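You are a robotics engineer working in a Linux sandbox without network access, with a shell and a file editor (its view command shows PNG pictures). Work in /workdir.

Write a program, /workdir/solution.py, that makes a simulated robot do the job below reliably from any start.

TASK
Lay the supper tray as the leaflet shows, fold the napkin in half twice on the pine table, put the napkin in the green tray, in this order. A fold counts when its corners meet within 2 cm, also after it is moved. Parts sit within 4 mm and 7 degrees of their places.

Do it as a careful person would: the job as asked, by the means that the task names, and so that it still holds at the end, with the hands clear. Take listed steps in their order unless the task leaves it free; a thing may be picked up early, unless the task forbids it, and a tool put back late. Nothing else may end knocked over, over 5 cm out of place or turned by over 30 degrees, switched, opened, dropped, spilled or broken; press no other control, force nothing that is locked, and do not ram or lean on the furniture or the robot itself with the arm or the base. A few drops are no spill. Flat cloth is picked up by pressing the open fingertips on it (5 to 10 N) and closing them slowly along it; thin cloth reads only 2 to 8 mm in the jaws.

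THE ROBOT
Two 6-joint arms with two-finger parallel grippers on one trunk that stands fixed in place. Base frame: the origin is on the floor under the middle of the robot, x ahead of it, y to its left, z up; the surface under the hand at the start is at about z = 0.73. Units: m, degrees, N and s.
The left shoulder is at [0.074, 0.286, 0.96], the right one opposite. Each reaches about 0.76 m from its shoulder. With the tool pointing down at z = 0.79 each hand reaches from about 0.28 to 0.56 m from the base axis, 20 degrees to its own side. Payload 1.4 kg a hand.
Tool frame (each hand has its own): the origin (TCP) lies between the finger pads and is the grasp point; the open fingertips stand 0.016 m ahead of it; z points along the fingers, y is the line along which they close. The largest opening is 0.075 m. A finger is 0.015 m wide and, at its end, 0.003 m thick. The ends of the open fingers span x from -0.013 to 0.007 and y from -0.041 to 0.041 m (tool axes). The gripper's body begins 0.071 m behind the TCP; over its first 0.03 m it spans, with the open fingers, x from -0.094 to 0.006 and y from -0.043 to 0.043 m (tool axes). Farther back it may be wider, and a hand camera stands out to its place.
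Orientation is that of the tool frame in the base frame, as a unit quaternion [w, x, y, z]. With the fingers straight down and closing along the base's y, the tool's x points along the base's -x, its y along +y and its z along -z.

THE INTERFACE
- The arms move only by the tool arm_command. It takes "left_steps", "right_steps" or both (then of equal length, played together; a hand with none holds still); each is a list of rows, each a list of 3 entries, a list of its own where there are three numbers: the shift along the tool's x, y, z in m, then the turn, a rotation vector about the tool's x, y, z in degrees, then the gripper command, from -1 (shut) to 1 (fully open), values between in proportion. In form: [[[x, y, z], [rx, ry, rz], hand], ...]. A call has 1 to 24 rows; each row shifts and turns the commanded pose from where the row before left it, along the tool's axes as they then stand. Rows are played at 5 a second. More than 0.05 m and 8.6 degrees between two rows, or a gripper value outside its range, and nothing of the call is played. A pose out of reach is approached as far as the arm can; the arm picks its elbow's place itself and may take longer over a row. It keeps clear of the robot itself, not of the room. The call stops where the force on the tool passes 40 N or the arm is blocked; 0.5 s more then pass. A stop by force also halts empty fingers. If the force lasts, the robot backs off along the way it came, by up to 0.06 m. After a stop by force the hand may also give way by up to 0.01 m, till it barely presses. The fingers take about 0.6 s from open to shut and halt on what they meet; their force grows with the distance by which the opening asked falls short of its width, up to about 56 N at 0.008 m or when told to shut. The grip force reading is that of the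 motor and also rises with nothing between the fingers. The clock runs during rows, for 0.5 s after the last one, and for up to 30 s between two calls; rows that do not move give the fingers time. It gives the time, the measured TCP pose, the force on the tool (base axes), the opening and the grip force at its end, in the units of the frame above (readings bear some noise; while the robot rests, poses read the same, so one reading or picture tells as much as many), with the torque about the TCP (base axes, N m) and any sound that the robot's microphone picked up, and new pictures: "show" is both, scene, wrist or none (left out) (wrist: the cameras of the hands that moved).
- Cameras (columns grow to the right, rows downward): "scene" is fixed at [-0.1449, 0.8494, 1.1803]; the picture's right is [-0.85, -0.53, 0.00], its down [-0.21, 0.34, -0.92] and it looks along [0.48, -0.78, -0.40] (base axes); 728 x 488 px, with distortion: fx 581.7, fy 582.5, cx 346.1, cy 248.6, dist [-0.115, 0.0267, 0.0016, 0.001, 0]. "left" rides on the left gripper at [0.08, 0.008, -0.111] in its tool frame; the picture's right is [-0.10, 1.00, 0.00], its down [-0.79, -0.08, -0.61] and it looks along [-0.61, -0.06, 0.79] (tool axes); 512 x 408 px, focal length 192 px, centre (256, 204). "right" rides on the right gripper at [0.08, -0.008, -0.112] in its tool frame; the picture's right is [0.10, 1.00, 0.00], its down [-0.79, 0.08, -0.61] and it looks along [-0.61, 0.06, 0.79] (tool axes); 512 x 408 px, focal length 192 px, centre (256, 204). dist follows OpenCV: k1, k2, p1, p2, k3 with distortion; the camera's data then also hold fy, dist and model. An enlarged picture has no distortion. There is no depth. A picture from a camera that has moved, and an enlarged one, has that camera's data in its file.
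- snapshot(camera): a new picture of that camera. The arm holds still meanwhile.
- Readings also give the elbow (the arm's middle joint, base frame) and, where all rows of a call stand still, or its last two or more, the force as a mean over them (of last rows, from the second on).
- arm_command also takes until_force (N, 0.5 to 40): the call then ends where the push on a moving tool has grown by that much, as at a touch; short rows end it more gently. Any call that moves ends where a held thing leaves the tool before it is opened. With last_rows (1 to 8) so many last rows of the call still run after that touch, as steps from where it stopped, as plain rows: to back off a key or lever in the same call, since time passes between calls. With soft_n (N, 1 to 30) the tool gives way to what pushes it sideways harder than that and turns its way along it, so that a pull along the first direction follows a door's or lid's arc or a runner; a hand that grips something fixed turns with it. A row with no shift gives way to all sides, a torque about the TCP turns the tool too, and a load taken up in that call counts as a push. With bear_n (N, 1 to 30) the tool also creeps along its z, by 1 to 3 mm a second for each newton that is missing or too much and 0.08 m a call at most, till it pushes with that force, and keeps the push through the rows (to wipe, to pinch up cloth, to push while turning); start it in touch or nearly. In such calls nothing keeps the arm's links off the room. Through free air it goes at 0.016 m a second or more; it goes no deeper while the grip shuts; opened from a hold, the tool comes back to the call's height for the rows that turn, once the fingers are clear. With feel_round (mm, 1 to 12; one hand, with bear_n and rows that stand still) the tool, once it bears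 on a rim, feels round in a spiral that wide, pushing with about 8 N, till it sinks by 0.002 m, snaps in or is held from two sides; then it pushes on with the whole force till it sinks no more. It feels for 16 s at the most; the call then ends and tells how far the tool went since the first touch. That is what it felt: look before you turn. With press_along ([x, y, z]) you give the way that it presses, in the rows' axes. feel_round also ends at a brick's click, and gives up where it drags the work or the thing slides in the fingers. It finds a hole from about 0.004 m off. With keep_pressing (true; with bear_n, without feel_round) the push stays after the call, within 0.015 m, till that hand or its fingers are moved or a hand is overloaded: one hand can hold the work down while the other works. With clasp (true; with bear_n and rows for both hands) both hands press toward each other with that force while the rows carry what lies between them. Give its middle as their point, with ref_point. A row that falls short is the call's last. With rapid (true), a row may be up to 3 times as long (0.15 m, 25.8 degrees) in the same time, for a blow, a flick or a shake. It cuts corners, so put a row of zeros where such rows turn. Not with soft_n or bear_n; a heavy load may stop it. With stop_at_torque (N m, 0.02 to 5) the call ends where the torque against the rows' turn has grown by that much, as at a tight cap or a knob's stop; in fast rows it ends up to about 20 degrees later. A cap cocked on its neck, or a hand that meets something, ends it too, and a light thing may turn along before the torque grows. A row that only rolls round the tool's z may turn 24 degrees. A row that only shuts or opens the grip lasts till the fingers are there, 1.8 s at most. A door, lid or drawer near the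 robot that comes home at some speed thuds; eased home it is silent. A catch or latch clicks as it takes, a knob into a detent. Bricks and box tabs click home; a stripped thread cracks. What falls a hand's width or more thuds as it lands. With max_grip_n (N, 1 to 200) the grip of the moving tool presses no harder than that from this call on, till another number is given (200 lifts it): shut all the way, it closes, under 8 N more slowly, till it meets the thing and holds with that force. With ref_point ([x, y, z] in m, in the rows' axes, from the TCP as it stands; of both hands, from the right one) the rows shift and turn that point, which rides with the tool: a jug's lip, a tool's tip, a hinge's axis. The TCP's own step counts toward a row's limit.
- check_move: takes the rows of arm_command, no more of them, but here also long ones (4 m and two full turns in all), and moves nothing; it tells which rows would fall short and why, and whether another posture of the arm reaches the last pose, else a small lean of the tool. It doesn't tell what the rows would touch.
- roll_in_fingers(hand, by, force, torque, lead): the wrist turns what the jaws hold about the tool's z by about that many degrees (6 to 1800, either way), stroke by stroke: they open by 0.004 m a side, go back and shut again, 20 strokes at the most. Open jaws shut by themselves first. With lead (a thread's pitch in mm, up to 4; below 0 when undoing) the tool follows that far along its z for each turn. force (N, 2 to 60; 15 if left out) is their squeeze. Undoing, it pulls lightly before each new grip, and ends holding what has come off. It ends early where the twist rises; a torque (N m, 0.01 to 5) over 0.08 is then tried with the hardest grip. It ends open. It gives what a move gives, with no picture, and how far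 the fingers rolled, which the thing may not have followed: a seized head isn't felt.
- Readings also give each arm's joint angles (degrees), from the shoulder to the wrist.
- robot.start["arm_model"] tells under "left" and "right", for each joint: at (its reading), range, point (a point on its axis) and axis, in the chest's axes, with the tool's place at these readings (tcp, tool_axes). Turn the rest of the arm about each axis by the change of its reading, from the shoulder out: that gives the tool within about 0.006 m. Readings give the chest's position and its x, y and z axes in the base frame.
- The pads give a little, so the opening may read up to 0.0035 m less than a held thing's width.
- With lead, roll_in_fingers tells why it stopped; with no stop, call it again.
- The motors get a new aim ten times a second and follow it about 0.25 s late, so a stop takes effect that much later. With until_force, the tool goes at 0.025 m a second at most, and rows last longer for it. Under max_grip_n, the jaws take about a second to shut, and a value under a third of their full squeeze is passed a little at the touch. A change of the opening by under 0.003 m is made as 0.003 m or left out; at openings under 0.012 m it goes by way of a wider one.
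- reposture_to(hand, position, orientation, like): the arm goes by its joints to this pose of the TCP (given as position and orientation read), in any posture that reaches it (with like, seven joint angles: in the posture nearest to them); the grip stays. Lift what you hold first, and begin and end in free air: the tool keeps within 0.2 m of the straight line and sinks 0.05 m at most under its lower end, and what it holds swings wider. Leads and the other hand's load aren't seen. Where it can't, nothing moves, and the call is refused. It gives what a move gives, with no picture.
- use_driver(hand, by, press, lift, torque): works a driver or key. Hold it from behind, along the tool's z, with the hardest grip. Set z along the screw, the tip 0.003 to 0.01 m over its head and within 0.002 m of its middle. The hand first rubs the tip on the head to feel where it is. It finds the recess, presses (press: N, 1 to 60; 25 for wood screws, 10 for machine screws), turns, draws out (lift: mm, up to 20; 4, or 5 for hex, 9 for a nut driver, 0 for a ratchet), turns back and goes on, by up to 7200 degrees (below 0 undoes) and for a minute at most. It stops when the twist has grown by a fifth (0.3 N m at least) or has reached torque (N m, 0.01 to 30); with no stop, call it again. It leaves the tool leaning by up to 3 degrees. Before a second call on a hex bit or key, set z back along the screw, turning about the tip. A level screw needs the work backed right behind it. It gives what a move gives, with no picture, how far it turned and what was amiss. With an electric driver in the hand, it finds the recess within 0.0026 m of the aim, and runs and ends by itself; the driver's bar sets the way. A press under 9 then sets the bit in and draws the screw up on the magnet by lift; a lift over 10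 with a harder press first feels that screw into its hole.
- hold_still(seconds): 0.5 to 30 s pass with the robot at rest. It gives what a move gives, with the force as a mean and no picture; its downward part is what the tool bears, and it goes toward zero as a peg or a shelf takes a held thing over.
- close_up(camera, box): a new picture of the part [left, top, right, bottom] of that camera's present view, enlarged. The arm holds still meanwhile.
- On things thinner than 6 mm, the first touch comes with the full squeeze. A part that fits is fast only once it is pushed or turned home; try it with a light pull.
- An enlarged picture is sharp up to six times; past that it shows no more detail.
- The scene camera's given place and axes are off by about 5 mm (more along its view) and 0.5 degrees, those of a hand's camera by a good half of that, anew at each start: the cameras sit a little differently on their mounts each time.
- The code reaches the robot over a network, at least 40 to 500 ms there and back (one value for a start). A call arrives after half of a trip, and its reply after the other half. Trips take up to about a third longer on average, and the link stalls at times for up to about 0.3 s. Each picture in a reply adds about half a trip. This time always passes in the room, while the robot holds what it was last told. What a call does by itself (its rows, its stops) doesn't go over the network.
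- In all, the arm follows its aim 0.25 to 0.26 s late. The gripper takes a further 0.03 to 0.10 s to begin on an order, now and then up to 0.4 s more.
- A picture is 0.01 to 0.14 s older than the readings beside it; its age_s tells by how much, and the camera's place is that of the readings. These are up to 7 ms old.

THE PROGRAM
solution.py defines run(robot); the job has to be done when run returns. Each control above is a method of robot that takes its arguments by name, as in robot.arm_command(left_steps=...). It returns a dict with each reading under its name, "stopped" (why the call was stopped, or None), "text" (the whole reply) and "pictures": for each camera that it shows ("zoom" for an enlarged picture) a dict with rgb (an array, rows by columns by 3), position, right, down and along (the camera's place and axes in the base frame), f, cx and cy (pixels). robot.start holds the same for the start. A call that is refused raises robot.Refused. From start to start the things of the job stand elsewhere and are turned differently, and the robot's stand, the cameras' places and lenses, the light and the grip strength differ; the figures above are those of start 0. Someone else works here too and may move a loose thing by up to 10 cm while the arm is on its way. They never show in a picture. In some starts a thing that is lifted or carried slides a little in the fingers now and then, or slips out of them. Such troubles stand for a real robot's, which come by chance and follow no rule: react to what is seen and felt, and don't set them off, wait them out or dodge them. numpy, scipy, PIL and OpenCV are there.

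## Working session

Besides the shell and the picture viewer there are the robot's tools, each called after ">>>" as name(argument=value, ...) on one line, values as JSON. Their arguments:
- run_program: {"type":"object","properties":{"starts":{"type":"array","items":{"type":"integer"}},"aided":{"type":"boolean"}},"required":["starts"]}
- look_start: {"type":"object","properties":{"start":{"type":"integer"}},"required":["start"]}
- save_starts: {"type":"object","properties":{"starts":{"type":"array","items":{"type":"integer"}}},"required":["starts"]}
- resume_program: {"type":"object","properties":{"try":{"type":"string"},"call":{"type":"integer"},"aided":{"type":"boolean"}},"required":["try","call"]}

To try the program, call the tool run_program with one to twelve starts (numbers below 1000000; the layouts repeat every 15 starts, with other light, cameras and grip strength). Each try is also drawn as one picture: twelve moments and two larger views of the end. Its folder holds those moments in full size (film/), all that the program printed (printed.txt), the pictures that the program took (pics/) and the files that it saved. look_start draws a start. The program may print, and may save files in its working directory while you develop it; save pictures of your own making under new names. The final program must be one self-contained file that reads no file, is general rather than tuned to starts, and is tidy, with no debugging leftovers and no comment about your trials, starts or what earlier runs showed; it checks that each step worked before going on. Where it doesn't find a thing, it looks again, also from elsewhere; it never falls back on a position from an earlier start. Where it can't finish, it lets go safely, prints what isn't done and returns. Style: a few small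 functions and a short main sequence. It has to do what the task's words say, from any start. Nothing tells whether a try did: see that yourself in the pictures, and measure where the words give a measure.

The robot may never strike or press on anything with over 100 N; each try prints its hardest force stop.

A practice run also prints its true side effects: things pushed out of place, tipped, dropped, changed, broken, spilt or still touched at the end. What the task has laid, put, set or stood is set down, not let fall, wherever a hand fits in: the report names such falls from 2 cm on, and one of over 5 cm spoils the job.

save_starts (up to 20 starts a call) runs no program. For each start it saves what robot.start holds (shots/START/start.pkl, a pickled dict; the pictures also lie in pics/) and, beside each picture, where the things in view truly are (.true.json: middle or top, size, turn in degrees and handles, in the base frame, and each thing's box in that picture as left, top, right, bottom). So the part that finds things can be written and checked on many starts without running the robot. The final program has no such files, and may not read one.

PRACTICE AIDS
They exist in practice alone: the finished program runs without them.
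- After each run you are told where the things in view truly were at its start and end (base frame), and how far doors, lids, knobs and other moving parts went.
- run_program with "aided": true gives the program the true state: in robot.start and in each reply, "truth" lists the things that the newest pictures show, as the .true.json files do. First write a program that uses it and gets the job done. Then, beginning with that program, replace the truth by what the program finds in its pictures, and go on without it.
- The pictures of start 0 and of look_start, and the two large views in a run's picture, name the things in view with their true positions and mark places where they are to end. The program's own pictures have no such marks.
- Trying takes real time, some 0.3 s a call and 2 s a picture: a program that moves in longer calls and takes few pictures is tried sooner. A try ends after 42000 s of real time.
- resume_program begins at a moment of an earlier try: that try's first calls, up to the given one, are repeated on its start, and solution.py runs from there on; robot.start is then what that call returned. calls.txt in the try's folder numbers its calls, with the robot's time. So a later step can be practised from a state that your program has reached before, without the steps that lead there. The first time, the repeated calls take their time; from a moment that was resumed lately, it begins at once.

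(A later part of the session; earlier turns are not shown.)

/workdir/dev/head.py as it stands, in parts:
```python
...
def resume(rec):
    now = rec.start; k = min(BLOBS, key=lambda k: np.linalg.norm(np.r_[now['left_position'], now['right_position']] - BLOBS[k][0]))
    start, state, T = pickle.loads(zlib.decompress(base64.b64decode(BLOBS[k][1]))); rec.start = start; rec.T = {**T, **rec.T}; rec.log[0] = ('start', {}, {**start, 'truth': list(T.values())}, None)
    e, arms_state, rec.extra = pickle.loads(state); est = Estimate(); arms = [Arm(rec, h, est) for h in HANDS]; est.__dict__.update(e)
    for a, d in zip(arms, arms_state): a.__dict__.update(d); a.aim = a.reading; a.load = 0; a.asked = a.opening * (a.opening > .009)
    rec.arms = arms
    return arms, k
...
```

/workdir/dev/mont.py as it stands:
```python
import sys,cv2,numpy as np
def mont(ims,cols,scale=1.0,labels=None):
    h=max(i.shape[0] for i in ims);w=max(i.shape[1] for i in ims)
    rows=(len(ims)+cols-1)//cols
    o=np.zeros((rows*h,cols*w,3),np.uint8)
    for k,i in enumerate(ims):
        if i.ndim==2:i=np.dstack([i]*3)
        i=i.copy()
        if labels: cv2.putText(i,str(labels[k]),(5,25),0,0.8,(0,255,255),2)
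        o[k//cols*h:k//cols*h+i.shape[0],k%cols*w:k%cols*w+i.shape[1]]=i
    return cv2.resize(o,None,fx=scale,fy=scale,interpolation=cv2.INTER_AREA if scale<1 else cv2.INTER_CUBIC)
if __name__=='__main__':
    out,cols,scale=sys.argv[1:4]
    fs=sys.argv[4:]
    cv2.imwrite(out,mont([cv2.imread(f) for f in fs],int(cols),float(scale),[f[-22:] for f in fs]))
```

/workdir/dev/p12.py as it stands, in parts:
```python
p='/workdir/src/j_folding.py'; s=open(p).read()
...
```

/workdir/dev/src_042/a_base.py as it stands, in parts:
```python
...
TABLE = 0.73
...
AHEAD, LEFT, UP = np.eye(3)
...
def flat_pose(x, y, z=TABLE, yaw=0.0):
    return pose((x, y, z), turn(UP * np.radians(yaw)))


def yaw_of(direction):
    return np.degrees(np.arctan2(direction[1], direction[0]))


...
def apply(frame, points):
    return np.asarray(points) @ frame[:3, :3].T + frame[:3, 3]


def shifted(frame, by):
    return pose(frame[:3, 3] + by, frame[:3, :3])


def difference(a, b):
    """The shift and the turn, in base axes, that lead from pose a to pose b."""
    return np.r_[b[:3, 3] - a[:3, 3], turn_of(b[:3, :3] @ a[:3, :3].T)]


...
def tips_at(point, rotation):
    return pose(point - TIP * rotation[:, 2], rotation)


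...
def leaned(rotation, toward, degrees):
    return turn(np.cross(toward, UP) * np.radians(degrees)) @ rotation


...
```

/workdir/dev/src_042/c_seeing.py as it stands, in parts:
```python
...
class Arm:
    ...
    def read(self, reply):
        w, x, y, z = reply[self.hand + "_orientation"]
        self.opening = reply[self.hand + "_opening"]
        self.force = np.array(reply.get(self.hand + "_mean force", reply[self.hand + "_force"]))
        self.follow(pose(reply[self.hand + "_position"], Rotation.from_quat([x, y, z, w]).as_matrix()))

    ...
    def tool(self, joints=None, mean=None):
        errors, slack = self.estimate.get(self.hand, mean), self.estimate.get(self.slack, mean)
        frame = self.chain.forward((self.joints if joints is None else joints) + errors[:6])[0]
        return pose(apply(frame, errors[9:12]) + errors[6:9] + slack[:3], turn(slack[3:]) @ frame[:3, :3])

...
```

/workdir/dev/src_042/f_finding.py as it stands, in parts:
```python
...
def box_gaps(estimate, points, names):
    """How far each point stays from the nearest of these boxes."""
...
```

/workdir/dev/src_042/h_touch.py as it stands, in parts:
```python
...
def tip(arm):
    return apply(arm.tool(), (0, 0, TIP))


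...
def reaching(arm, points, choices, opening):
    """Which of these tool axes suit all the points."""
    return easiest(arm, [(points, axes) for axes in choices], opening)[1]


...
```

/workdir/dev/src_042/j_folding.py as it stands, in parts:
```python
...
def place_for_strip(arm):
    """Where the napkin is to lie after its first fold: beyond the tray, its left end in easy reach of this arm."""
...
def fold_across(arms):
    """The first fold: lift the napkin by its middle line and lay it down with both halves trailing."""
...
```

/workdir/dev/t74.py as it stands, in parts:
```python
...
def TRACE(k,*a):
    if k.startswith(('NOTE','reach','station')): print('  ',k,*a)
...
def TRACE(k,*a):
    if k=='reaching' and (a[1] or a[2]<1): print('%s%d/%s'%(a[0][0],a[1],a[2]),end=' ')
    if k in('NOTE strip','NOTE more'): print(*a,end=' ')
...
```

View /workdir/dev/m1.jpg

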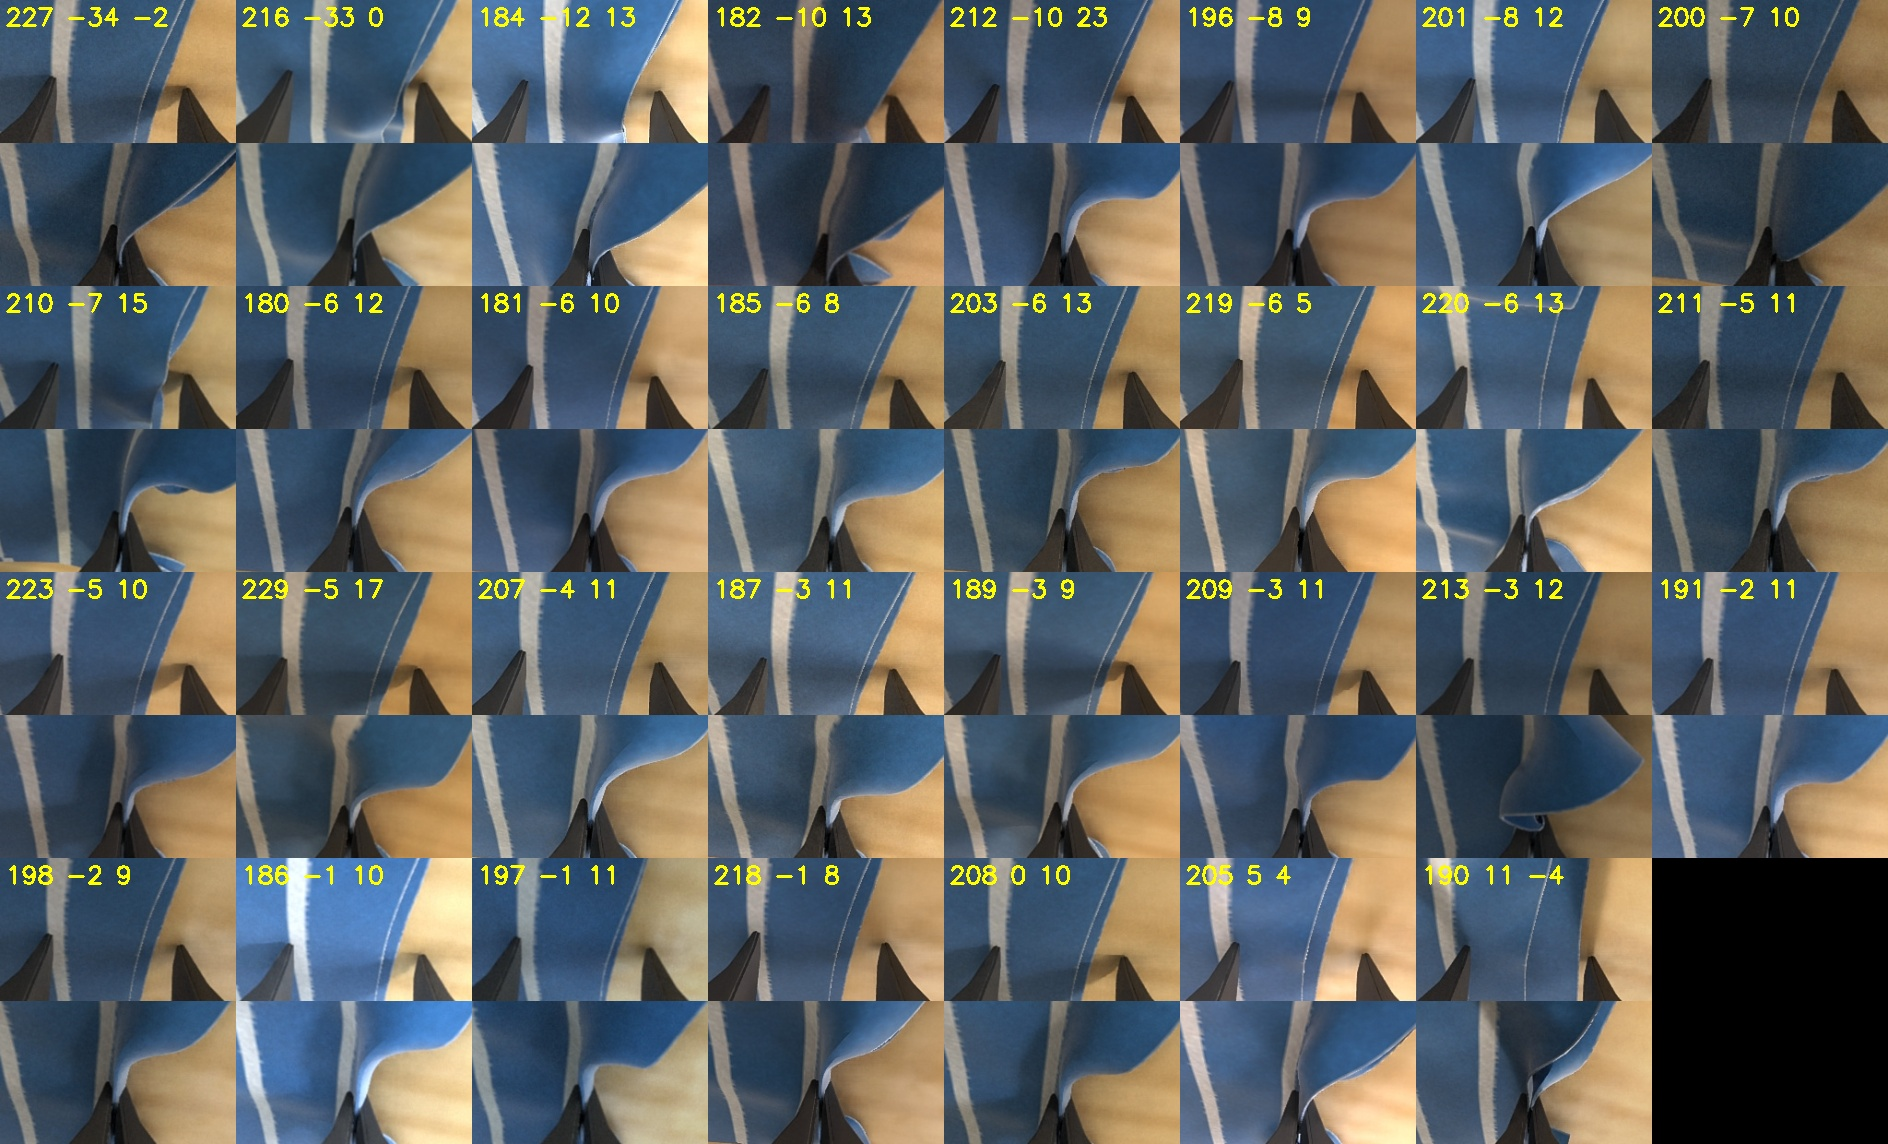

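```bash
cd /workdir && awk '/napkin scooped/{p=1} p&&/^#|napkin/{print} /napkin FOLD2/{p=0}' runs/042_start227/out.txt | cut -c1-130; awk '/napkin scooped/{n++} n==2&&/^#|napkin/{print} /napkin FOLD2/{n=9}' runs/042_start216/out.txt | cut -c1-110; cat dev/show2.py | head -20
```

```text
  napkin scooped [[0.612, -0.285, 0.732], [0.558, 0.031, 0.733], [0.559, 0.035, 0.731], [0.603, -0.279, 0.731]] 0.762 0.49
#265 t=319.3   r24 [ 0.529 -0.214  0.791] F[1.1, 0.2, 0.1] o=2.3 g=46
#266 t=320.0 {'show': 'wrist'}  r1 [ 0.529 -0.214  0.791] F[1.3, 0.3, 0.1] o=2.3 g=46
#267 t=321.9   r6 [ 0.534 -0.251  0.77 ] F[0.2, 0.5, 1.2] o=2.3 g=46
  napkin down [[0.613, -0.289, 0.731], [0.574, -0.21, 0.751], [0.575, -0.208, 0.744], [0.604, -0.281, 0.731]] 0.78 0.24
#268 t=322.9   r2 [ 0.533 -0.254  0.762] F[-1.5, -0.7, 0.1] o=16.4 g=0
#269 t=326.7   r15 [ 0.531 -0.266  0.841] F[-3.0, -1.9, -1.4] o=16.4 g=0
#270 close_up {'camera': 'scene', 'box': [306, 222, 361, 259]}
#271 t=329.7 {'show': 'wrist'}  l11 [0.315 0.095 1.03 ] F[0.0, 1.5, 0.0] o=74.9 g=0 r11 [ 0.314 -0.201  1.026] F[0.0, -0.7, -0.7] 
  napkin seen [[0.613, -0.289, 0.732], [0.614, -0.323, 0.731], [0.606, -0.325, 0.735], [0.604, -0.281, 0.731]] 0.764 0.29
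  napkin FOLD2 [[0.613, -0.289, 0.732], [0.614, -0.323, 0.731], [0.606, -0.325, 0.735], [0.604, -0.281, 0.731]] 0.764 0.29
  napkin scooped [[0.605, -0.292, 0.731], [0.559, 0.017, 0.755], [0.551, 0.025, 0.731], [0.597, -0.284, 0.731]
#305 t=518.9   r24 [ 0.523 -0.227  0.794] F[0.8, -0.2, -0.4] o=2.3 g=55
#306 t=519.9 {'show': 'wrist'}  r1 [ 0.525 -0.226  0.796] F[1.4, 0.3, 0.2] o=2.3 g=55
#307 t=521.9   r5 [ 0.53  -0.256  0.775] F[-0.2, 0.0, 0.6] o=2.3 g=55
  napkin down [[0.605, -0.294, 0.731], [0.575, -0.218, 0.769], [0.562, -0.216, 0.738], [0.596, -0.285, 0.731]]
#308 t=522.9   r1 [ 0.53  -0.259  0.77 ] F[-0.3, 0.9, 0.0] o=16.0 g=0
#309 t=526.7   r15 [ 0.527 -0.272  0.848] F[-1.5, 0.3, -1.0] o=16.0 g=0
#310 close_up {'camera': 'scene', 'box': [258, 174, 383, 257]}
#311 t=530.2 {'show': 'wrist'}  l11 [0.319 0.117 1.025] F[-0.2, -0.2, -0.5] o=74.5 g=0 r11 [ 0.314 -0.182  1.0
  napkin seen [[0.605, -0.296, 0.731], [0.602, -0.329, 0.731], [0.592, -0.329, 0.747], [0.596, -0.285, 0.731]]
  napkin FOLD2 [[0.605, -0.296, 0.731], [0.602, -0.329, 0.731], [0.592, -0.329, 0.747], [0.596, -0.285, 0.731]
import sys,pickle,cv2
from mont import mont
# show2.py cols scale run:i,j,a-b[cam] ...
ims=[];lab=[]
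for a in sys.argv[3:]:
    run,idx=a.split(':'); log=pickle.load(open('/workdir/runs/'+run.replace('_','_start')+'/log.pkl','rb'))
    for t in idx.split(','):
        cam=t[-1] if t[-1].isalpha() else ''; t=t.rstrip('lrs'); lo,hi=(t.split('-')*2)[:2]
        for i in range(int(lo),min(int(hi)+1,len(log))):
            for c,p in (log[i][2].get('pictures') or {}).items():
                c=log[i][1].get('camera',c)
                if cam and c[0]!=cam: continue
                im=p['rgb']; im=(cv2.imdecode(im,1) if im.ndim==1 else im)[...,::-1]
                f=min(512/im.shape[1],408/im.shape[0])
                if f<1: im=cv2.resize(im,None,fx=f,fy=f,interpolation=cv2.INTER_AREA)
                ims.append(im);lab.append(f'{run.split("_")[1]}:{i}{c[0]}')
cv2.imwrite('/workdir/dev/m1.jpg',mont(ims,int(sys.argv[1]),float(sys.argv[2]),lab))
```

```bash
cd /workdir && awk '/napkin scooped/{p=1} p&&/^#/{print $1,$2,$3,$4,$5}' runs/042_start211/out.txt | head -7; cd dev; python3 show2.py 4 0.9 042_227:266r,270,271r 042_211:347r 042_216:306r,310,311r 042_211:351
```

```text
#346 t=514.9 r24 [ 0.47
#347 t=516.0 {'show': 'wrist'} r1
#348 t=518.4 r6 [ 0.473
#349 t=520.0 r1 [ 0.474
#350 t=524.0 r15 [ 0.471
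#351 close_up {'camera': 'scene', 'box':
#352 t=527.8 {'show': 'wrist'} l11
```

View /workdir/dev/m1.jpg

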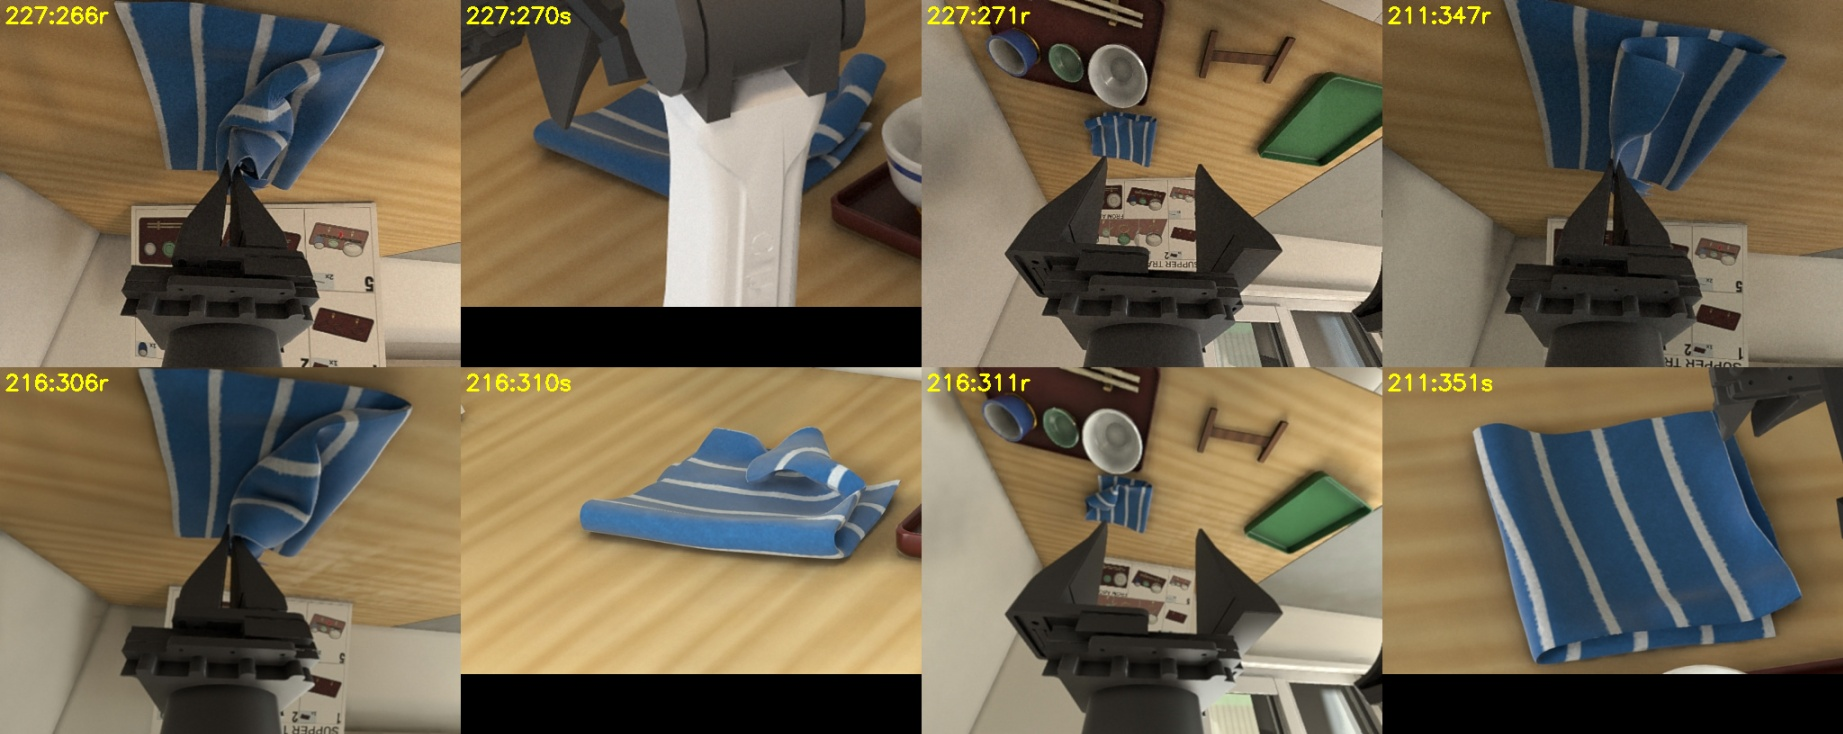

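```bash
cd /workdir && awk '/NOTE spread/{p=1} p&&/NOTE (spread|strip)|corners \[|napkin (seen|pinched|smoothed|FOLD1|gathered)|side |Trying|HELD|show/{print} /napkin FOLD1/{exit}' runs/042_start220/out.txt | tail -48 | cut -c1-135
```

```text
  napkin seen [[0.726, -0.248, 0.731], [0.735, 0.069, 0.731], [0.426, 0.077, 0.731], [0.424, -0.241, 0.731]] 0.742 0.97
   NOTE spread [-35.  -6.  -4.] gain 75 slack 40 [0, 2] 
#238 t=312.7 {'show': 'wrist'}  l16 [0.627 0.052 0.797] F[1.1, 0.6, 0.3] o=14.2 g=0 r16 [ 0.492 -0.209  0.807] F[0.1, -0.2, 0.0] o=13.7
#243 t=323.6 {'show': 'wrist'}  l12 [0.37  0.065 1.021] F[-0.1, -0.2, 0.2] o=74.6 g=0 r12 [ 0.366 -0.244  1.022] F[-0.7, 0.5, -0.4] o=7
   corners [[732, 72], [421, 83], [393, -231], [697, -249]] [1, 1, 1, 1]
  napkin seen [[0.693, -0.255, 0.731], [0.729, 0.062, 0.731], [0.418, 0.076, 0.731], [0.389, -0.232, 0.731]] 0.74 0.96
   NOTE spread [10. -3.  3.] gain 19 slack 23 [1, 3] 
#244 t=328.6 {'show': 'wrist'}  l17 [0.444 0.059 0.794] F[-0.2, 0.6, 0.7] o=13.9 g=0 r17 [ 0.659 -0.227  0.784] F[-1.2, 0.3, 1.0] o=13.
#249 t=339.2 {'show': 'wrist'}  l14 [0.367 0.064 1.02 ] F[0.2, 0.2, -0.4] o=74.9 g=0 r14 [ 0.366 -0.245  1.02 ] F[0.0, 0.9, -0.5] o=74.
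   corners [[736, 84], [417, 80], [419, -245], [734, -243]] [1, 1, 1, 1]
  napkin seen [[0.733, -0.248, 0.731], [0.732, 0.075, 0.731], [0.414, 0.073, 0.731], [0.415, -0.247, 0.731]] 0.735 1.0
   NOTE spread [-6. -3. -1.] gain 2 slack 3 [1, 3] 
   NOTE strip [ 0.186 -0.136] 12
#250 t=344.0 {'show': 'wrist'}  l14 [0.57  0.069 0.795] F[0.5, -0.9, -0.2] o=53.0 g=0 r14 [ 0.572 -0.234  0.799] F[0.6, 0.1, 0.1] o=53.
   side left -161 154
   side right -158 157
  napkin gathered [[0.717, -0.25, 0.731], [0.715, 0.074, 0.731], [0.427, 0.074, 0.731], [0.428, -0.247, 0.731]] 0.747 0.94
#256 t=354.5 {'show': 'wrist'}  l3 [0.567 0.073 0.756] F[0.9, -0.1, 0.4] o=1.9 g=58 r3 [ 0.571 -0.231  0.753] F[-3.5, -0.1, -0.1] o=1.9
   HELD [1.9, 1.9] [14.0, 9.8]
  napkin pinched [[0.709, -0.25, 0.731], [0.711, 0.073, 0.731], [0.426, 0.071, 0.731], [0.438, -0.247, 0.731]] 0.756 0.9
   side left -89 135
   side right -138 132
  napkin smoothed [[0.726, -0.243, 0.731], [0.715, 0.074, 0.731], [0.414, 0.067, 0.731], [0.438, -0.247, 0.731]] 0.746 0.95
Trying again: the fingers do not hold the napkin's middle line
#263 t=367.8 {'show': 'wrist'}  l13 [0.366 0.064 1.027] F[0.2, 0.1, -1.1] o=74.9 g=0 r13 [ 0.36  -0.246  1.021] F[-1.3, -1.1, -1.1] o=7
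   corners [[719, 84], [418, 75], [447, -244], [742, -235]] [1, 1, 1, 1]
  napkin seen [[0.726, -0.242, 0.731], [0.715, 0.074, 0.731], [0.413, 0.067, 0.731], [0.438, -0.247, 0.731]] 0.746 0.95
   NOTE spread [-11.  -4.  -4.] gain 18 slack 29 [0, 2] 
#264 t=373.3 {'show': 'wrist'}  l15 [0.605 0.06  0.797] F[0.3, 0.3, -0.2] o=13.7 g=0 r15 [ 0.478 -0.223  0.81 ] F[-0.3, 0.7, -0.2] o=13
#269 t=383.7 {'show': 'wrist'}  l12 [0.366 0.065 1.024] F[0.1, 0.3, -0.3] o=74.9 g=0 r12 [ 0.364 -0.245  1.024] F[1.1, 0.3, 0.6] o=74.9
   corners [[740, 64], [421, 86], [396, -237], [713, -259]] [1, 1, 1, 1]
  napkin seen [[0.711, -0.264, 0.731], [0.736, 0.054, 0.731], [0.417, 0.079, 0.731], [0.395, -0.238, 0.731]] 0.734 1.0
   NOTE spread [3. 2. 3.] gain 8 slack 4 [1, 3] 
   NOTE strip [ 0.186 -0.136] 12
#270 t=388.6 {'show': 'wrist'}  l14 [0.577 0.062 0.802] F[-0.5, -0.2, 1.1] o=53.0 g=0 r14 [ 0.554 -0.238  0.802] F[-0.4, 0.4, 0.0] o=53
   side left -161 154
   side right -158 159
  napkin gathered [[0.694, -0.269, 0.731], [0.723, 0.053, 0.731], [0.437, 0.082, 0.731], [0.411, -0.237, 0.731]] 0.747 0.92
#276 t=404.4 {'show': 'wrist'}  l3 [0.567 0.067 0.75 ] F[-0.5, 0.6, 0.5] o=1.9 g=52 r3 [ 0.552 -0.236  0.755] F[1.3, 0.3, 0.4] o=1.7 g=
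   HELD [1.9, 1.7] [7.8, 10.8]
  napkin pinched [[0.689, -0.265, 0.731], [0.713, 0.057, 0.731], [0.44, 0.086, 0.731], [0.412, -0.233, 0.731]] 0.751 0.9
   side left -80 135
   side right -142 137
   NOTE strip run 16
#281 t=420.5 {'show': 'wrist'}  l15 [0.366 0.063 1.029] F[-0.3, 0.5, -0.6] o=74.9 g=0 r15 [ 0.366 -0.245  1.024] F[0.2, -0.5, 0.5] o=74
   corners [[588, 42], [445, 2], [519, -316], [671, -287]] [1, 1, 1, 1]
  napkin seen [[0.665, -0.291, 0.731], [0.583, 0.021, 0.732], [0.573, 0.033, 0.732], [0.65, -0.264, 0.731]] 0.754 0.53
  napkin FOLD1 [[0.665, -0.291, 0.731], [0.583, 0.021, 0.732], [0.573, 0.033, 0.732], [0.65, -0.264, 0.731]] 0.754 0.53
```

```bash
cd /workdir && awk '/NOTE spread/{p=1} p&&/NOTE (spread|strip)|corners \[|napkin (seen|pinched|smoothed|FOLD1|gathered)|side |Trying|HELD|show/{print} /napkin FOLD1/{exit}' runs/042_start220/out.txt | head -34 | tail -16 | cut -c1-135; cd dev; python3 show2.py 4 0.9 042_220:224r,230r,256r,276l,276r,270l,281r,281l
```

```text
  napkin seen [[0.738, -0.244, 0.731], [0.731, 0.079, 0.731], [0.412, 0.073, 0.731], [0.418, -0.247, 0.731]] 0.737 1.0
   NOTE spread [-8. -3. -1.] gain 4 slack 1 [1, 3] 
   NOTE strip [ 0.186 -0.136] 12
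#224 t=282.9 {'show': 'wrist'}  l15 [0.574 0.069 0.8  ] F[0.5, -0.4, 1.4] o=52.8 g=0 r15 [ 0.573 -0.23   0.791] F[-0.4, 0.2, 0.7] o=54.
   side left -164 154
   side right -160 159
  napkin gathered [[0.722, -0.247, 0.731], [0.717, 0.076, 0.731], [0.429, 0.075, 0.731], [0.433, -0.247, 0.731]] 0.745 0.92
#230 t=293.4 {'show': 'wrist'}  l3 [0.567 0.074 0.752] F[-0.1, 0.0, 0.7] o=1.9 g=43 r3 [ 0.577 -0.228  0.752] F[1.5, -0.9, 0.2] o=1.7 g
   HELD [1.9, 1.7] [9.5, 9.4]
  napkin pinched [[0.714, -0.252, 0.731], [0.725, 0.071, 0.731], [0.441, 0.078, 0.731], [0.439, -0.242, 0.731]] 0.75 0.9
   side left -84 148
   side right -137 130
  napkin smoothed [[0.726, -0.248, 0.731], [0.735, 0.069, 0.731], [0.428, 0.077, 0.731], [0.426, -0.241, 0.731]] 0.743 0.96
Trying again: the fingers do not hold the napkin's middle line
#237 t=306.9 {'show': 'wrist'}  l13 [0.367 0.065 1.025] F[0.4, -0.2, -0.2] o=74.9 g=0 r13 [ 0.362 -0.246  1.019] F[-1.1, 0.2, -1.3] o=7
   corners [[738, 77], [429, 84], [460, -231], [795, -234]] [1, 1, 1, 1]
```

View /workdir/dev/m1.jpg

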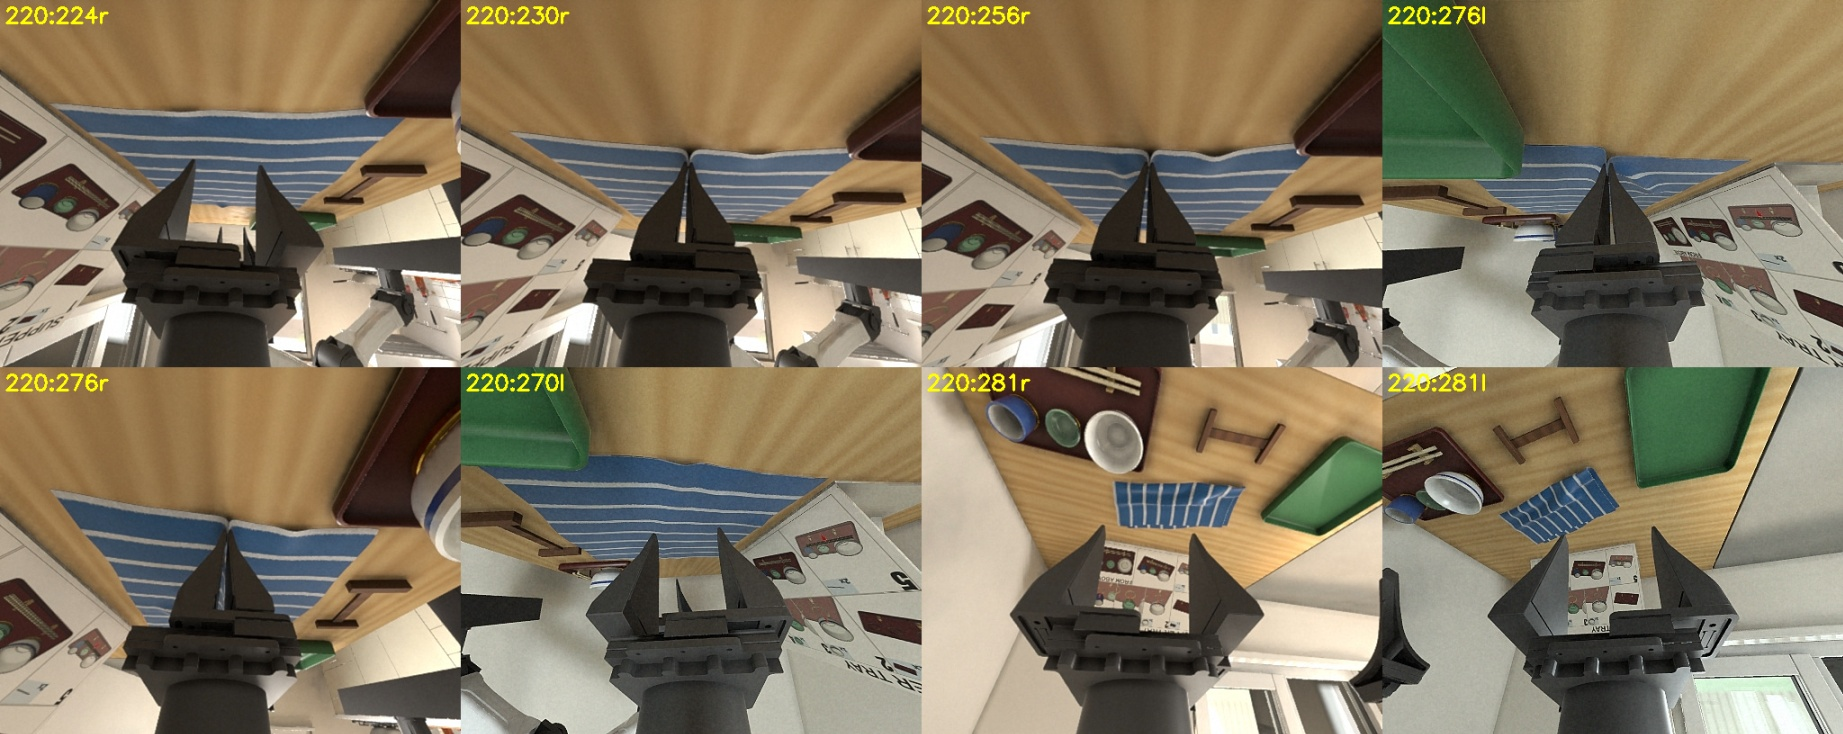

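```bash
cd /workdir && grep -nE "napkin pinched" -B3 runs/036_start190/out.txt | cut -c1-120; grep -E "^#27[6-9]|^#280|reaching" runs/042_start220/out.txt | awk '/#276/{p=1} p' | head -22 | cut -c1-150; cat > dev/e26.py <<'E'

_move = move
def main(r):
    global spread_napkin, pinch_fold_line, move
    arms, k = resume(r)
    for a in arms: a.asked = 0.0
    F = flat_pose(*((tip(arms[0]) + tip(arms[1])) / 2)[:2], TABLE, yaw_of(tip(arms[0]) - tip(arms[1])) - 90)
    spread_napkin = lambda a: F
    pinch_fold_line = lambda a, fr: {m: F[:3, :3].T @ m.tool()[:3, :3] for m in a}
    def move(paths, **o):
        for i in range(len(paths[arms[0]])):
            _move({a: p[i:i + 1] for a, p in paths.items()}, **{**o, 'show': 'wrist'})
            print('   tips', *[np.round(tip(a) * 1e3) for a in arms], 'off', *[np.round(difference(p[i], a.tool())[:3] * 1e3) for a, p in paths.items()])
            TRACE('scene', (tip(arms[0]) + tip(arms[1])) / 2 - 0.05 * UP, 0.22); TRACE('napkin', 'way')
    fold_across(arms)
E
python3 dev/build.py e26.py 042_220:276
```

```text
556-   steer [-0.7  0.5 -1.4] [-0.   0.4 -1.1]
557-#254 t=297.0 {'show': 'wrist'}  l4 [0.558 0.071 0.748] F[-0.4, -0.9, 0.4] o=1.6 g=58 r4 [ 0.573 -0.232  0.75 ] F[0.3
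558-   HELD [1.6, 1.6] [5.7, 7.6]
559:  napkin pinched [[0.712, -0.252, 0.731], [0.715, 0.072, 0.731], [0.432, 0.081, 0.731], [0.436, -0.24, 0.731]] 0.753
#276 t=404.4 {'show': 'wrist'}  l3 [0.567 0.067 0.75 ] F[-0.5, 0.6, 0.5] o=1.9 g=52 r3 [ 0.552 -0.236  0.755] F[1.3, 0.3, 0.4] o=1.7 g=58
   reaching left 0 1
   reaching left 0 1
   reaching right 2 1
   reaching right 0 0.88
#277 t=409.2   l18 [0.653 0.035 0.906] F[-0.4, 0.3, -0.9] o=1.9 g=53 r18 [ 0.706 -0.263  0.899] F[-4.3, 0.0, -0.5] o=1.7 g=58
   reaching left 0 1
   reaching left 0 1
   reaching left 0 1
   reaching left 0 1
   reaching left 5 0.78
   reaching right 0 0.95
   reaching right 0 0.87
   reaching right 0 0.8
   reaching right 0 0.76
   reaching right 5 0.76
#278 t=413.4   l17 [ 0.456 -0.008  0.753] F[-1.9, 0.8, 1.1] o=1.9 g=52 r17 [ 0.521 -0.303  0.752] F[2.1, -0.8, 0.2] o=1.7 g=58
#279 t=414.9   l1 [ 0.455 -0.01   0.754] F[0.1, 0.1, -1.1] o=15.8 g=0 r1 [ 0.521 -0.304  0.753] F[-0.5, 0.4, 1.0] o=15.6 g=0
#280 t=416.8   l6 [ 0.455 -0.012  0.829] F[-1.3, 0.7, -1.6] o=15.8 g=0 r6 [ 0.521 -0.304  0.82 ] F[-1.2, -0.4, -0.4] o=15.6 g=0
   reaching right 0 1
   reaching right 0 1
   reaching right 0 1
1888 lines
```

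>>> resume_program(try="042_start220", call=276, aided=true)

```text
start 220: the program ran to its end; ended at 433 s after 22 calls; force stops 0; side effects: none; picture: runs/043_start220/film.png
truly, at the start (base frame, m): rice bowl middle [0.601, -0.277, 0.757], turned 127.0 degrees; relish dish middle [0.547, -0.458, 0.743], turned 118.0 degrees; tea cup middle [0.65, -0.457, 0.759], turned 7.0 degrees; long chopstick middle [0.338, -0.084, 0.747], turned 94.0 degrees; long chopstick middle [0.376, -0.081, 0.747], turned 94.0 degrees; napkin middle [0.521, -0.045, 0.735], its own corners [[0.669, -0.227, 0.731], [0.698, 0.095, 0.731], [0.385, 0.123, 0.751], [0.356, -0.188, 0.741]], 100% lying open; pine table top [0.648, -0.11, 0.73], turned 90.0 degrees; basket top [0.413, 0.197, 0.735], turned -92.0 degrees; chopstick stand middle [0.357, -0.082, 0.736], turned -86.0 degrees; supper tray middle [0.383, -0.385, 0.742], turned -90.0 degrees; green tray middle [0.413, 0.197, 0.745], turned -92.0 degrees
truly, at the end (base frame, m): rice bowl middle [0.406, -0.307, 0.762], turned 130.0 degrees; relish dish middle [0.412, -0.403, 0.748], turned 103.0 degrees; tea cup middle [0.411, -0.479, 0.764], turned -9.0 degrees; long chopstick middle [0.323, -0.384, 0.753], turned 90.0 degrees; long chopstick middle [0.333, -0.384, 0.753], turned 90.0 degrees; napkin middle [0.546, -0.145, 0.732], its own corners [[0.659, -0.292, 0.731], [0.584, 0.021, 0.733], [0.572, 0.032, 0.732], [0.658, -0.277, 0.731]], 53% lying open; pine table top [0.648, -0.11, 0.73], turned 90.0 degrees; basket top [0.413, 0.197, 0.735], turned -92.0 degrees; chopstick stand middle [0.357, -0.082, 0.736], turned -86.0 degrees; supper tray middle [0.383, -0.385, 0.742], turned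 -90.0 degrees; green tray middle [0.413, 0.197, 0.745], turned -92.0 degrees; supper tray leaflet middle [0.84, -0.162, 0.863], turned -91.0 degrees
```

```bash
cd /workdir && grep -E "tips|napkin way|Error|Traceback" runs/043_start220/out.txt | cut -c1-150; grep -E "close_up" runs/043_start220/out.txt | cut -d' ' -f1 | tr '\n' ' '
```

```text
   tips [572.  62. 775.] [ 556. -228.  777.] off [ 2. -0. -3.] [-1.  1. -3.]
  napkin way [[0.679, -0.263, 0.731], [0.703, 0.058, 0.731], [0.448, 0.084, 0.731], [0.424, -0.235, 0.731]] 0.789 0.83
   tips [571.  62. 902.] [ 555. -228.  909.] off [ 0. -1. -3.] [-1.  1.  4.]
  napkin way [[0.555, -0.259, 0.759], [0.58, 0.062, 0.755], [0.561, 0.078, 0.767], [0.553, -0.241, 0.758]] 0.915 0.1
   tips [656.  32. 906.] [ 715. -254.  906.] off [-2.  1.  6.] [-4.  2.  6.]
  napkin way [[0.725, -0.277, 0.762], [0.673, 0.041, 0.767], [0.651, 0.05, 0.771], [0.718, -0.262, 0.758]] 0.92 0.13
   tips [653.  30. 886.] [ 714. -254.  880.] off [ 1. -0.  6.] [0. 2. 0.]
  napkin way [[0.73, -0.273, 0.735], [0.676, 0.044, 0.749], [0.654, 0.053, 0.75], [0.719, -0.26, 0.732]] 0.899 0.13
   tips [544.   7. 855.] [ 606. -278.  854.] off [ 1. -0. -3.] [ 1.  2. -4.]
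  napkin way [[0.663, -0.291, 0.731], [0.597, 0.023, 0.731], [0.583, 0.035, 0.731], [0.66, -0.276, 0.731]] 0.867 0.24
   tips [494.  -4. 817.] [ 555. -288.  812.] off [ 2. -1.  2.] [ 2.  2. -3.]
  napkin way [[0.658, -0.291, 0.731], [0.588, 0.023, 0.732], [0.575, 0.034, 0.732], [0.656, -0.276, 0.731]] 0.828 0.4
   tips [470.  -9. 769.] [ 533. -293.  771.] off [3. 0. 3.] [5. 2. 6.]
  napkin way [[0.657, -0.291, 0.731], [0.586, 0.022, 0.733], [0.574, 0.033, 0.732], [0.656, -0.276, 0.731]] 0.78 0.47
   tips [459. -13. 747.] [ 522. -298.  748.] off [ 3. -2.  5.] [5. 0. 6.]
  napkin way [[0.66, -0.292, 0.731], [0.584, 0.021, 0.733], [0.572, 0.032, 0.732], [0.658, -0.277, 0.731]] 0.759 0.51
   tips [457. -13. 748.] [ 521. -298.  749.] off [ 0. -0. -3.] [ 1. -0. -3.]
  napkin way [[0.659, -0.293, 0.731], [0.584, 0.02, 0.733], [0.572, 0.032, 0.732], [0.658, -0.277, 0.731]] 0.757 0.52
   tips [454. -14. 773.] [ 517. -298.  774.] off [ 3. -0. -1.] [ 2. -0. -0.]
  napkin way [[0.659, -0.292, 0.731], [0.584, 0.021, 0.733], [0.572, 0.032, 0.732], [0.658, -0.277, 0.731]] 0.749 0.53
   tips [456. -12. 820.] [ 522. -299.  821.] off [-1.  1. -3.] [ 1. -0. -3.]
  napkin way [[0.659, -0.292, 0.731], [0.584, 0.021, 0.733], [0.572, 0.032, 0.732], [0.658, -0.277, 0.731]] 0.749 0.53
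#2 #4 #6 #8 #10 #12 #14 #16 #18 #20 #22 
```

```bash
cd /workdir/dev; python3 show2.py 4 0.9 043_220:2,4,6,8,10,12,14,22
```

```text
(no output)
```

View /workdir/dev/m1.jpg

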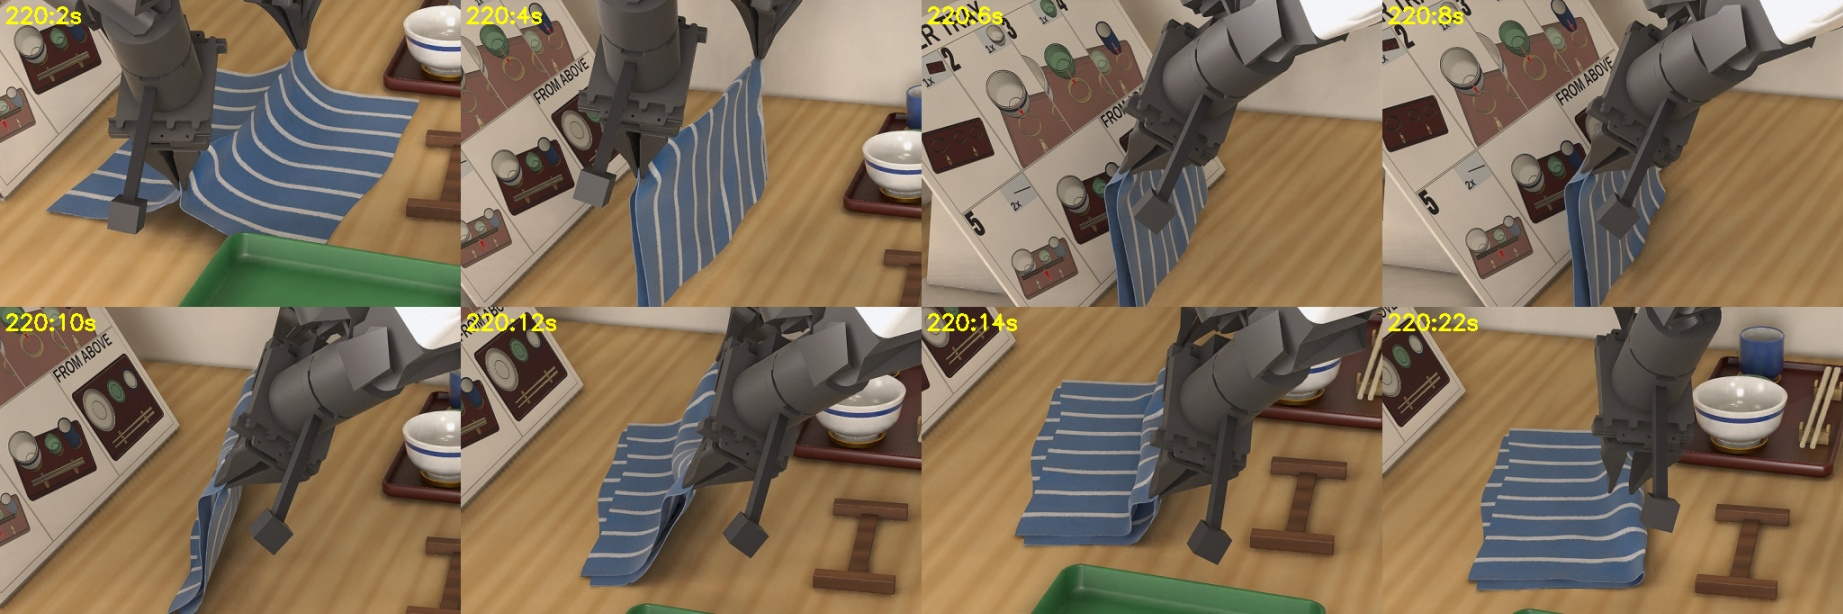

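```bash
cd /workdir && cat > dev/e26.py <<'E'

def main(r):
    arms, k = resume(r)
    for a in arms: a.asked = 0.0
    frame = flat_pose(*((tip(arms[0]) + tip(arms[1])) / 2)[:2], TABLE, yaw_of(tip(arms[0]) - tip(arms[1])) - 90)
    axes = {m: frame[:3, :3].T @ m.tool()[:3, :3] for m in arms}
    estimate, place = arms[0].estimate, place_for_strip(arms[1])
    half = np.linalg.norm(tip(arms[0]) - tip(arms[1])) / 2 + 0.001
    hem = apply(place, np.linspace((0.1, -half, 0.005), (0.1, half, 0.005), 9))
    run = np.clip(min(box_gaps(estimate, hem + 0.05 * UP, ["leaflet"]).min() - 0.045, 0.66 - np.linalg.norm((hem[0] - arms[1].chain.points[0])[:2])), 0, 0.04)
    def station(arm, base, x, height, lean):
        point = apply(base, (x, arm.side * half, height))
        leans = sorted(range(0, 61, 5), key=lambda other: abs(other - lean))
        return tips_at(point, reaching(arm, [point], [base[:3, :3] @ leaned(axes[arm], AHEAD, a) for a in leans], 0))
    def report(tag):
        TRACE('scene', (tip(arms[0]) + tip(arms[1])) / 2 - 0.02 * UP + 0.05 * AHEAD, 0.22)
        c = apply(np.linalg.inv(place), r.T['napkin']['own_corners']) * 1e3
        print('RESULT', tag, 'c2-c1', np.round(c[2] - c[1]), 'c3-c0', np.round(c[3] - c[0]), 'c0', np.round(c[0]), 'c1', np.round(c[1]))
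    way = [(0.095 + run, 0.15, 40), (0.0, 0.128, 40), (-0.052, 0.085, 35), (-0.078, 0.035, 25), (-0.09, 0.012, 25)]
    first = True
    for pause, step in VARIANTS:
        move({arm: [shifted(arm.tool(), 0.04 * UP), station(arm, frame, 0, 0.175, 10), station(arm, place, 0.1 + run, 0.17, 40)] for arm in arms}, step=0.02)
        if pause: r.hold_still(seconds=pause)
        move({arm: [station(arm, place, *stop) for stop in way] for arm in arms}, step=step)
        report((pause, step))
VARIANTS = [(0, .02), (2, .02), (0, .02), (2, .01), (0, .01), (2, .02), (0, .02), (2, .01)]
E
python3 dev/build.py e26.py 042_220:276
```

```text
1899 lines
```

>>> resume_program(try="042_start220", call=276, aided=true)

```text
start 220: the program ran to its end; ended at 503 s after 31 calls; force stops 0; side effects: su napkin is still touched; picture: runs/044_start220/film.png
truly, at the start (base frame, m): rice bowl middle [0.601, -0.277, 0.757], turned 127.0 degrees; relish dish middle [0.547, -0.458, 0.743], turned 118.0 degrees; tea cup middle [0.65, -0.457, 0.759], turned 7.0 degrees; long chopstick middle [0.338, -0.084, 0.747], turned 94.0 degrees; long chopstick middle [0.376, -0.081, 0.747], turned 94.0 degrees; napkin middle [0.521, -0.045, 0.735], its own corners [[0.669, -0.227, 0.731], [0.698, 0.095, 0.731], [0.385, 0.123, 0.751], [0.356, -0.188, 0.741]], 100% lying open; pine table top [0.648, -0.11, 0.73], turned 90.0 degrees; basket top [0.413, 0.197, 0.735], turned -92.0 degrees; chopstick stand middle [0.357, -0.082, 0.736], turned -86.0 degrees; supper tray middle [0.383, -0.385, 0.742], turned -90.0 degrees; green tray middle [0.413, 0.197, 0.745], turned -92.0 degrees
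truly, at the end (base frame, m): rice bowl middle [0.406, -0.307, 0.762], turned 130.0 degrees; relish dish middle [0.412, -0.403, 0.748], turned 103.0 degrees; tea cup middle [0.411, -0.479, 0.764], turned -9.0 degrees; long chopstick middle [0.323, -0.384, 0.753], turned 90.0 degrees; long chopstick middle [0.333, -0.384, 0.753], turned 90.0 degrees; napkin middle [0.549, -0.145, 0.733], its own corners [[0.66, -0.295, 0.731], [0.589, 0.02, 0.732], [0.574, 0.032, 0.732], [0.658, -0.278, 0.731]], 52% lying open; pine table top [0.648, -0.11, 0.73], turned 90.0 degrees; basket top [0.413, 0.197, 0.735], turned -92.0 degrees; chopstick stand middle [0.357, -0.082, 0.736], turned -86.0 degrees; supper tray middle [0.383, -0.385, 0.742], turned -90.0 degrees; green tray middle [0.413, 0.197, 0.745], turned -92.0 degrees; supper tray leaflet middle [0.84, -0.162, 0.863], turned -91.0 degrees
```

```bash
cd /workdir && grep -E "RESULT|Error|Traceback" runs/044_start220/out.txt | cut -c1-150; grep -E "close_up" runs/044_start220/out.txt | cut -d' ' -f1 | tr '\n' ' '
```

```text
RESULT (0, 0.02) c2-c1 [-9. 13. -1.] c3-c0 [ 0. 16.  0.] c0 [  52. -174.    1.] c1 [ 47. 149.   3.]
RESULT (2, 0.02) c2-c1 [-12.  14.   0.] c3-c0 [ 3. 17.  0.] c0 [  51. -173.    1.] c1 [ 49. 149.   2.]
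RESULT (0, 0.02) c2-c1 [-16.  17.   1.] c3-c0 [ 2. 17.  0.] c0 [  51. -171.    1.] c1 [ 47. 149.   1.]
RESULT (2, 0.01) c2-c1 [-14.  14.   0.] c3-c0 [ 2. 17.  0.] c0 [  51. -171.    1.] c1 [ 49. 151.   2.]
RESULT (0, 0.01) c2-c1 [-13.  16.   0.] c3-c0 [ 3. 17.  0.] c0 [  49. -173.    1.] c1 [ 50. 149.   2.]
RESULT (2, 0.02) c2-c1 [-12.  15.   0.] c3-c0 [ 3. 17.  0.] c0 [  51. -173.    1.] c1 [ 48. 149.   2.]
RESULT (0, 0.02) c2-c1 [-11.  15.   0.] c3-c0 [ 3. 17.  0.] c0 [  52. -173.    1.] c1 [ 46. 151.   2.]
RESULT (2, 0.01) c2-c1 [-12.  15.   0.] c3-c0 [ 2. 17.  0.] c0 [  51. -173.    1.] c1 [ 47. 149.   2.]
#3 #7 #10 #15 #19 #23 #26 #31 
```

```bash
cd /workdir
python3 - <<'E'
p='/workdir/dev/e26.py'; s=open(p).read()
s=s.replace("    first = True\n","    old = [(0.09 + run, 0.15, 40), (0.0, 0.10, 40), (-0.062, 0.03, 25), (-0.09, 0.012, 25)]\n")
s=s.replace("for pause, step in VARIANTS:","for pause, name in VARIANTS:")
s=s.replace("if pause: r.hold_still(seconds=pause)","if pause: report('hang')")
s=s.replace("for stop in way] for arm in arms}, step=step)","for stop in (old if name == 'old' else way)] for arm in arms}, step=0.02)")
s=s.replace("report((pause, step))","report((pause, name))")
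s=s[:s.index('VARIANTS = [')]+"VARIANTS = [(0, 'new'), (1, 'new'), (0, 'new'), (0, 'old'), (0, 'new'), (0, 'old')]\n"
open(p,'w').write(s)
E
for r in 036_start190 038_start197 038_start198; do grep -B2 "napkin pinched" runs/$r/out.txt | grep "^#" | tail -1 | cut -c1-30; done; python3 dev/build.py e26.py 036_190:254 038_197:$(grep -B2 "napkin pinched" runs/038_start197/out.txt | grep "^#" | tail -1 | cut -d' ' -f1 | tr -d '#') 038_198:$(grep -B2 "napkin pinched" runs/038_start198/out.txt | grep "^#" | tail -1 | cut -d' ' -f1 | tr -d '#')
```

```text
#254 t=297.0 {'show': 'wrist'}
#220 t=319.0 {'show': 'wrist'}
#282 t=366.8 {'show': 'wrist'}
1899 lines
```

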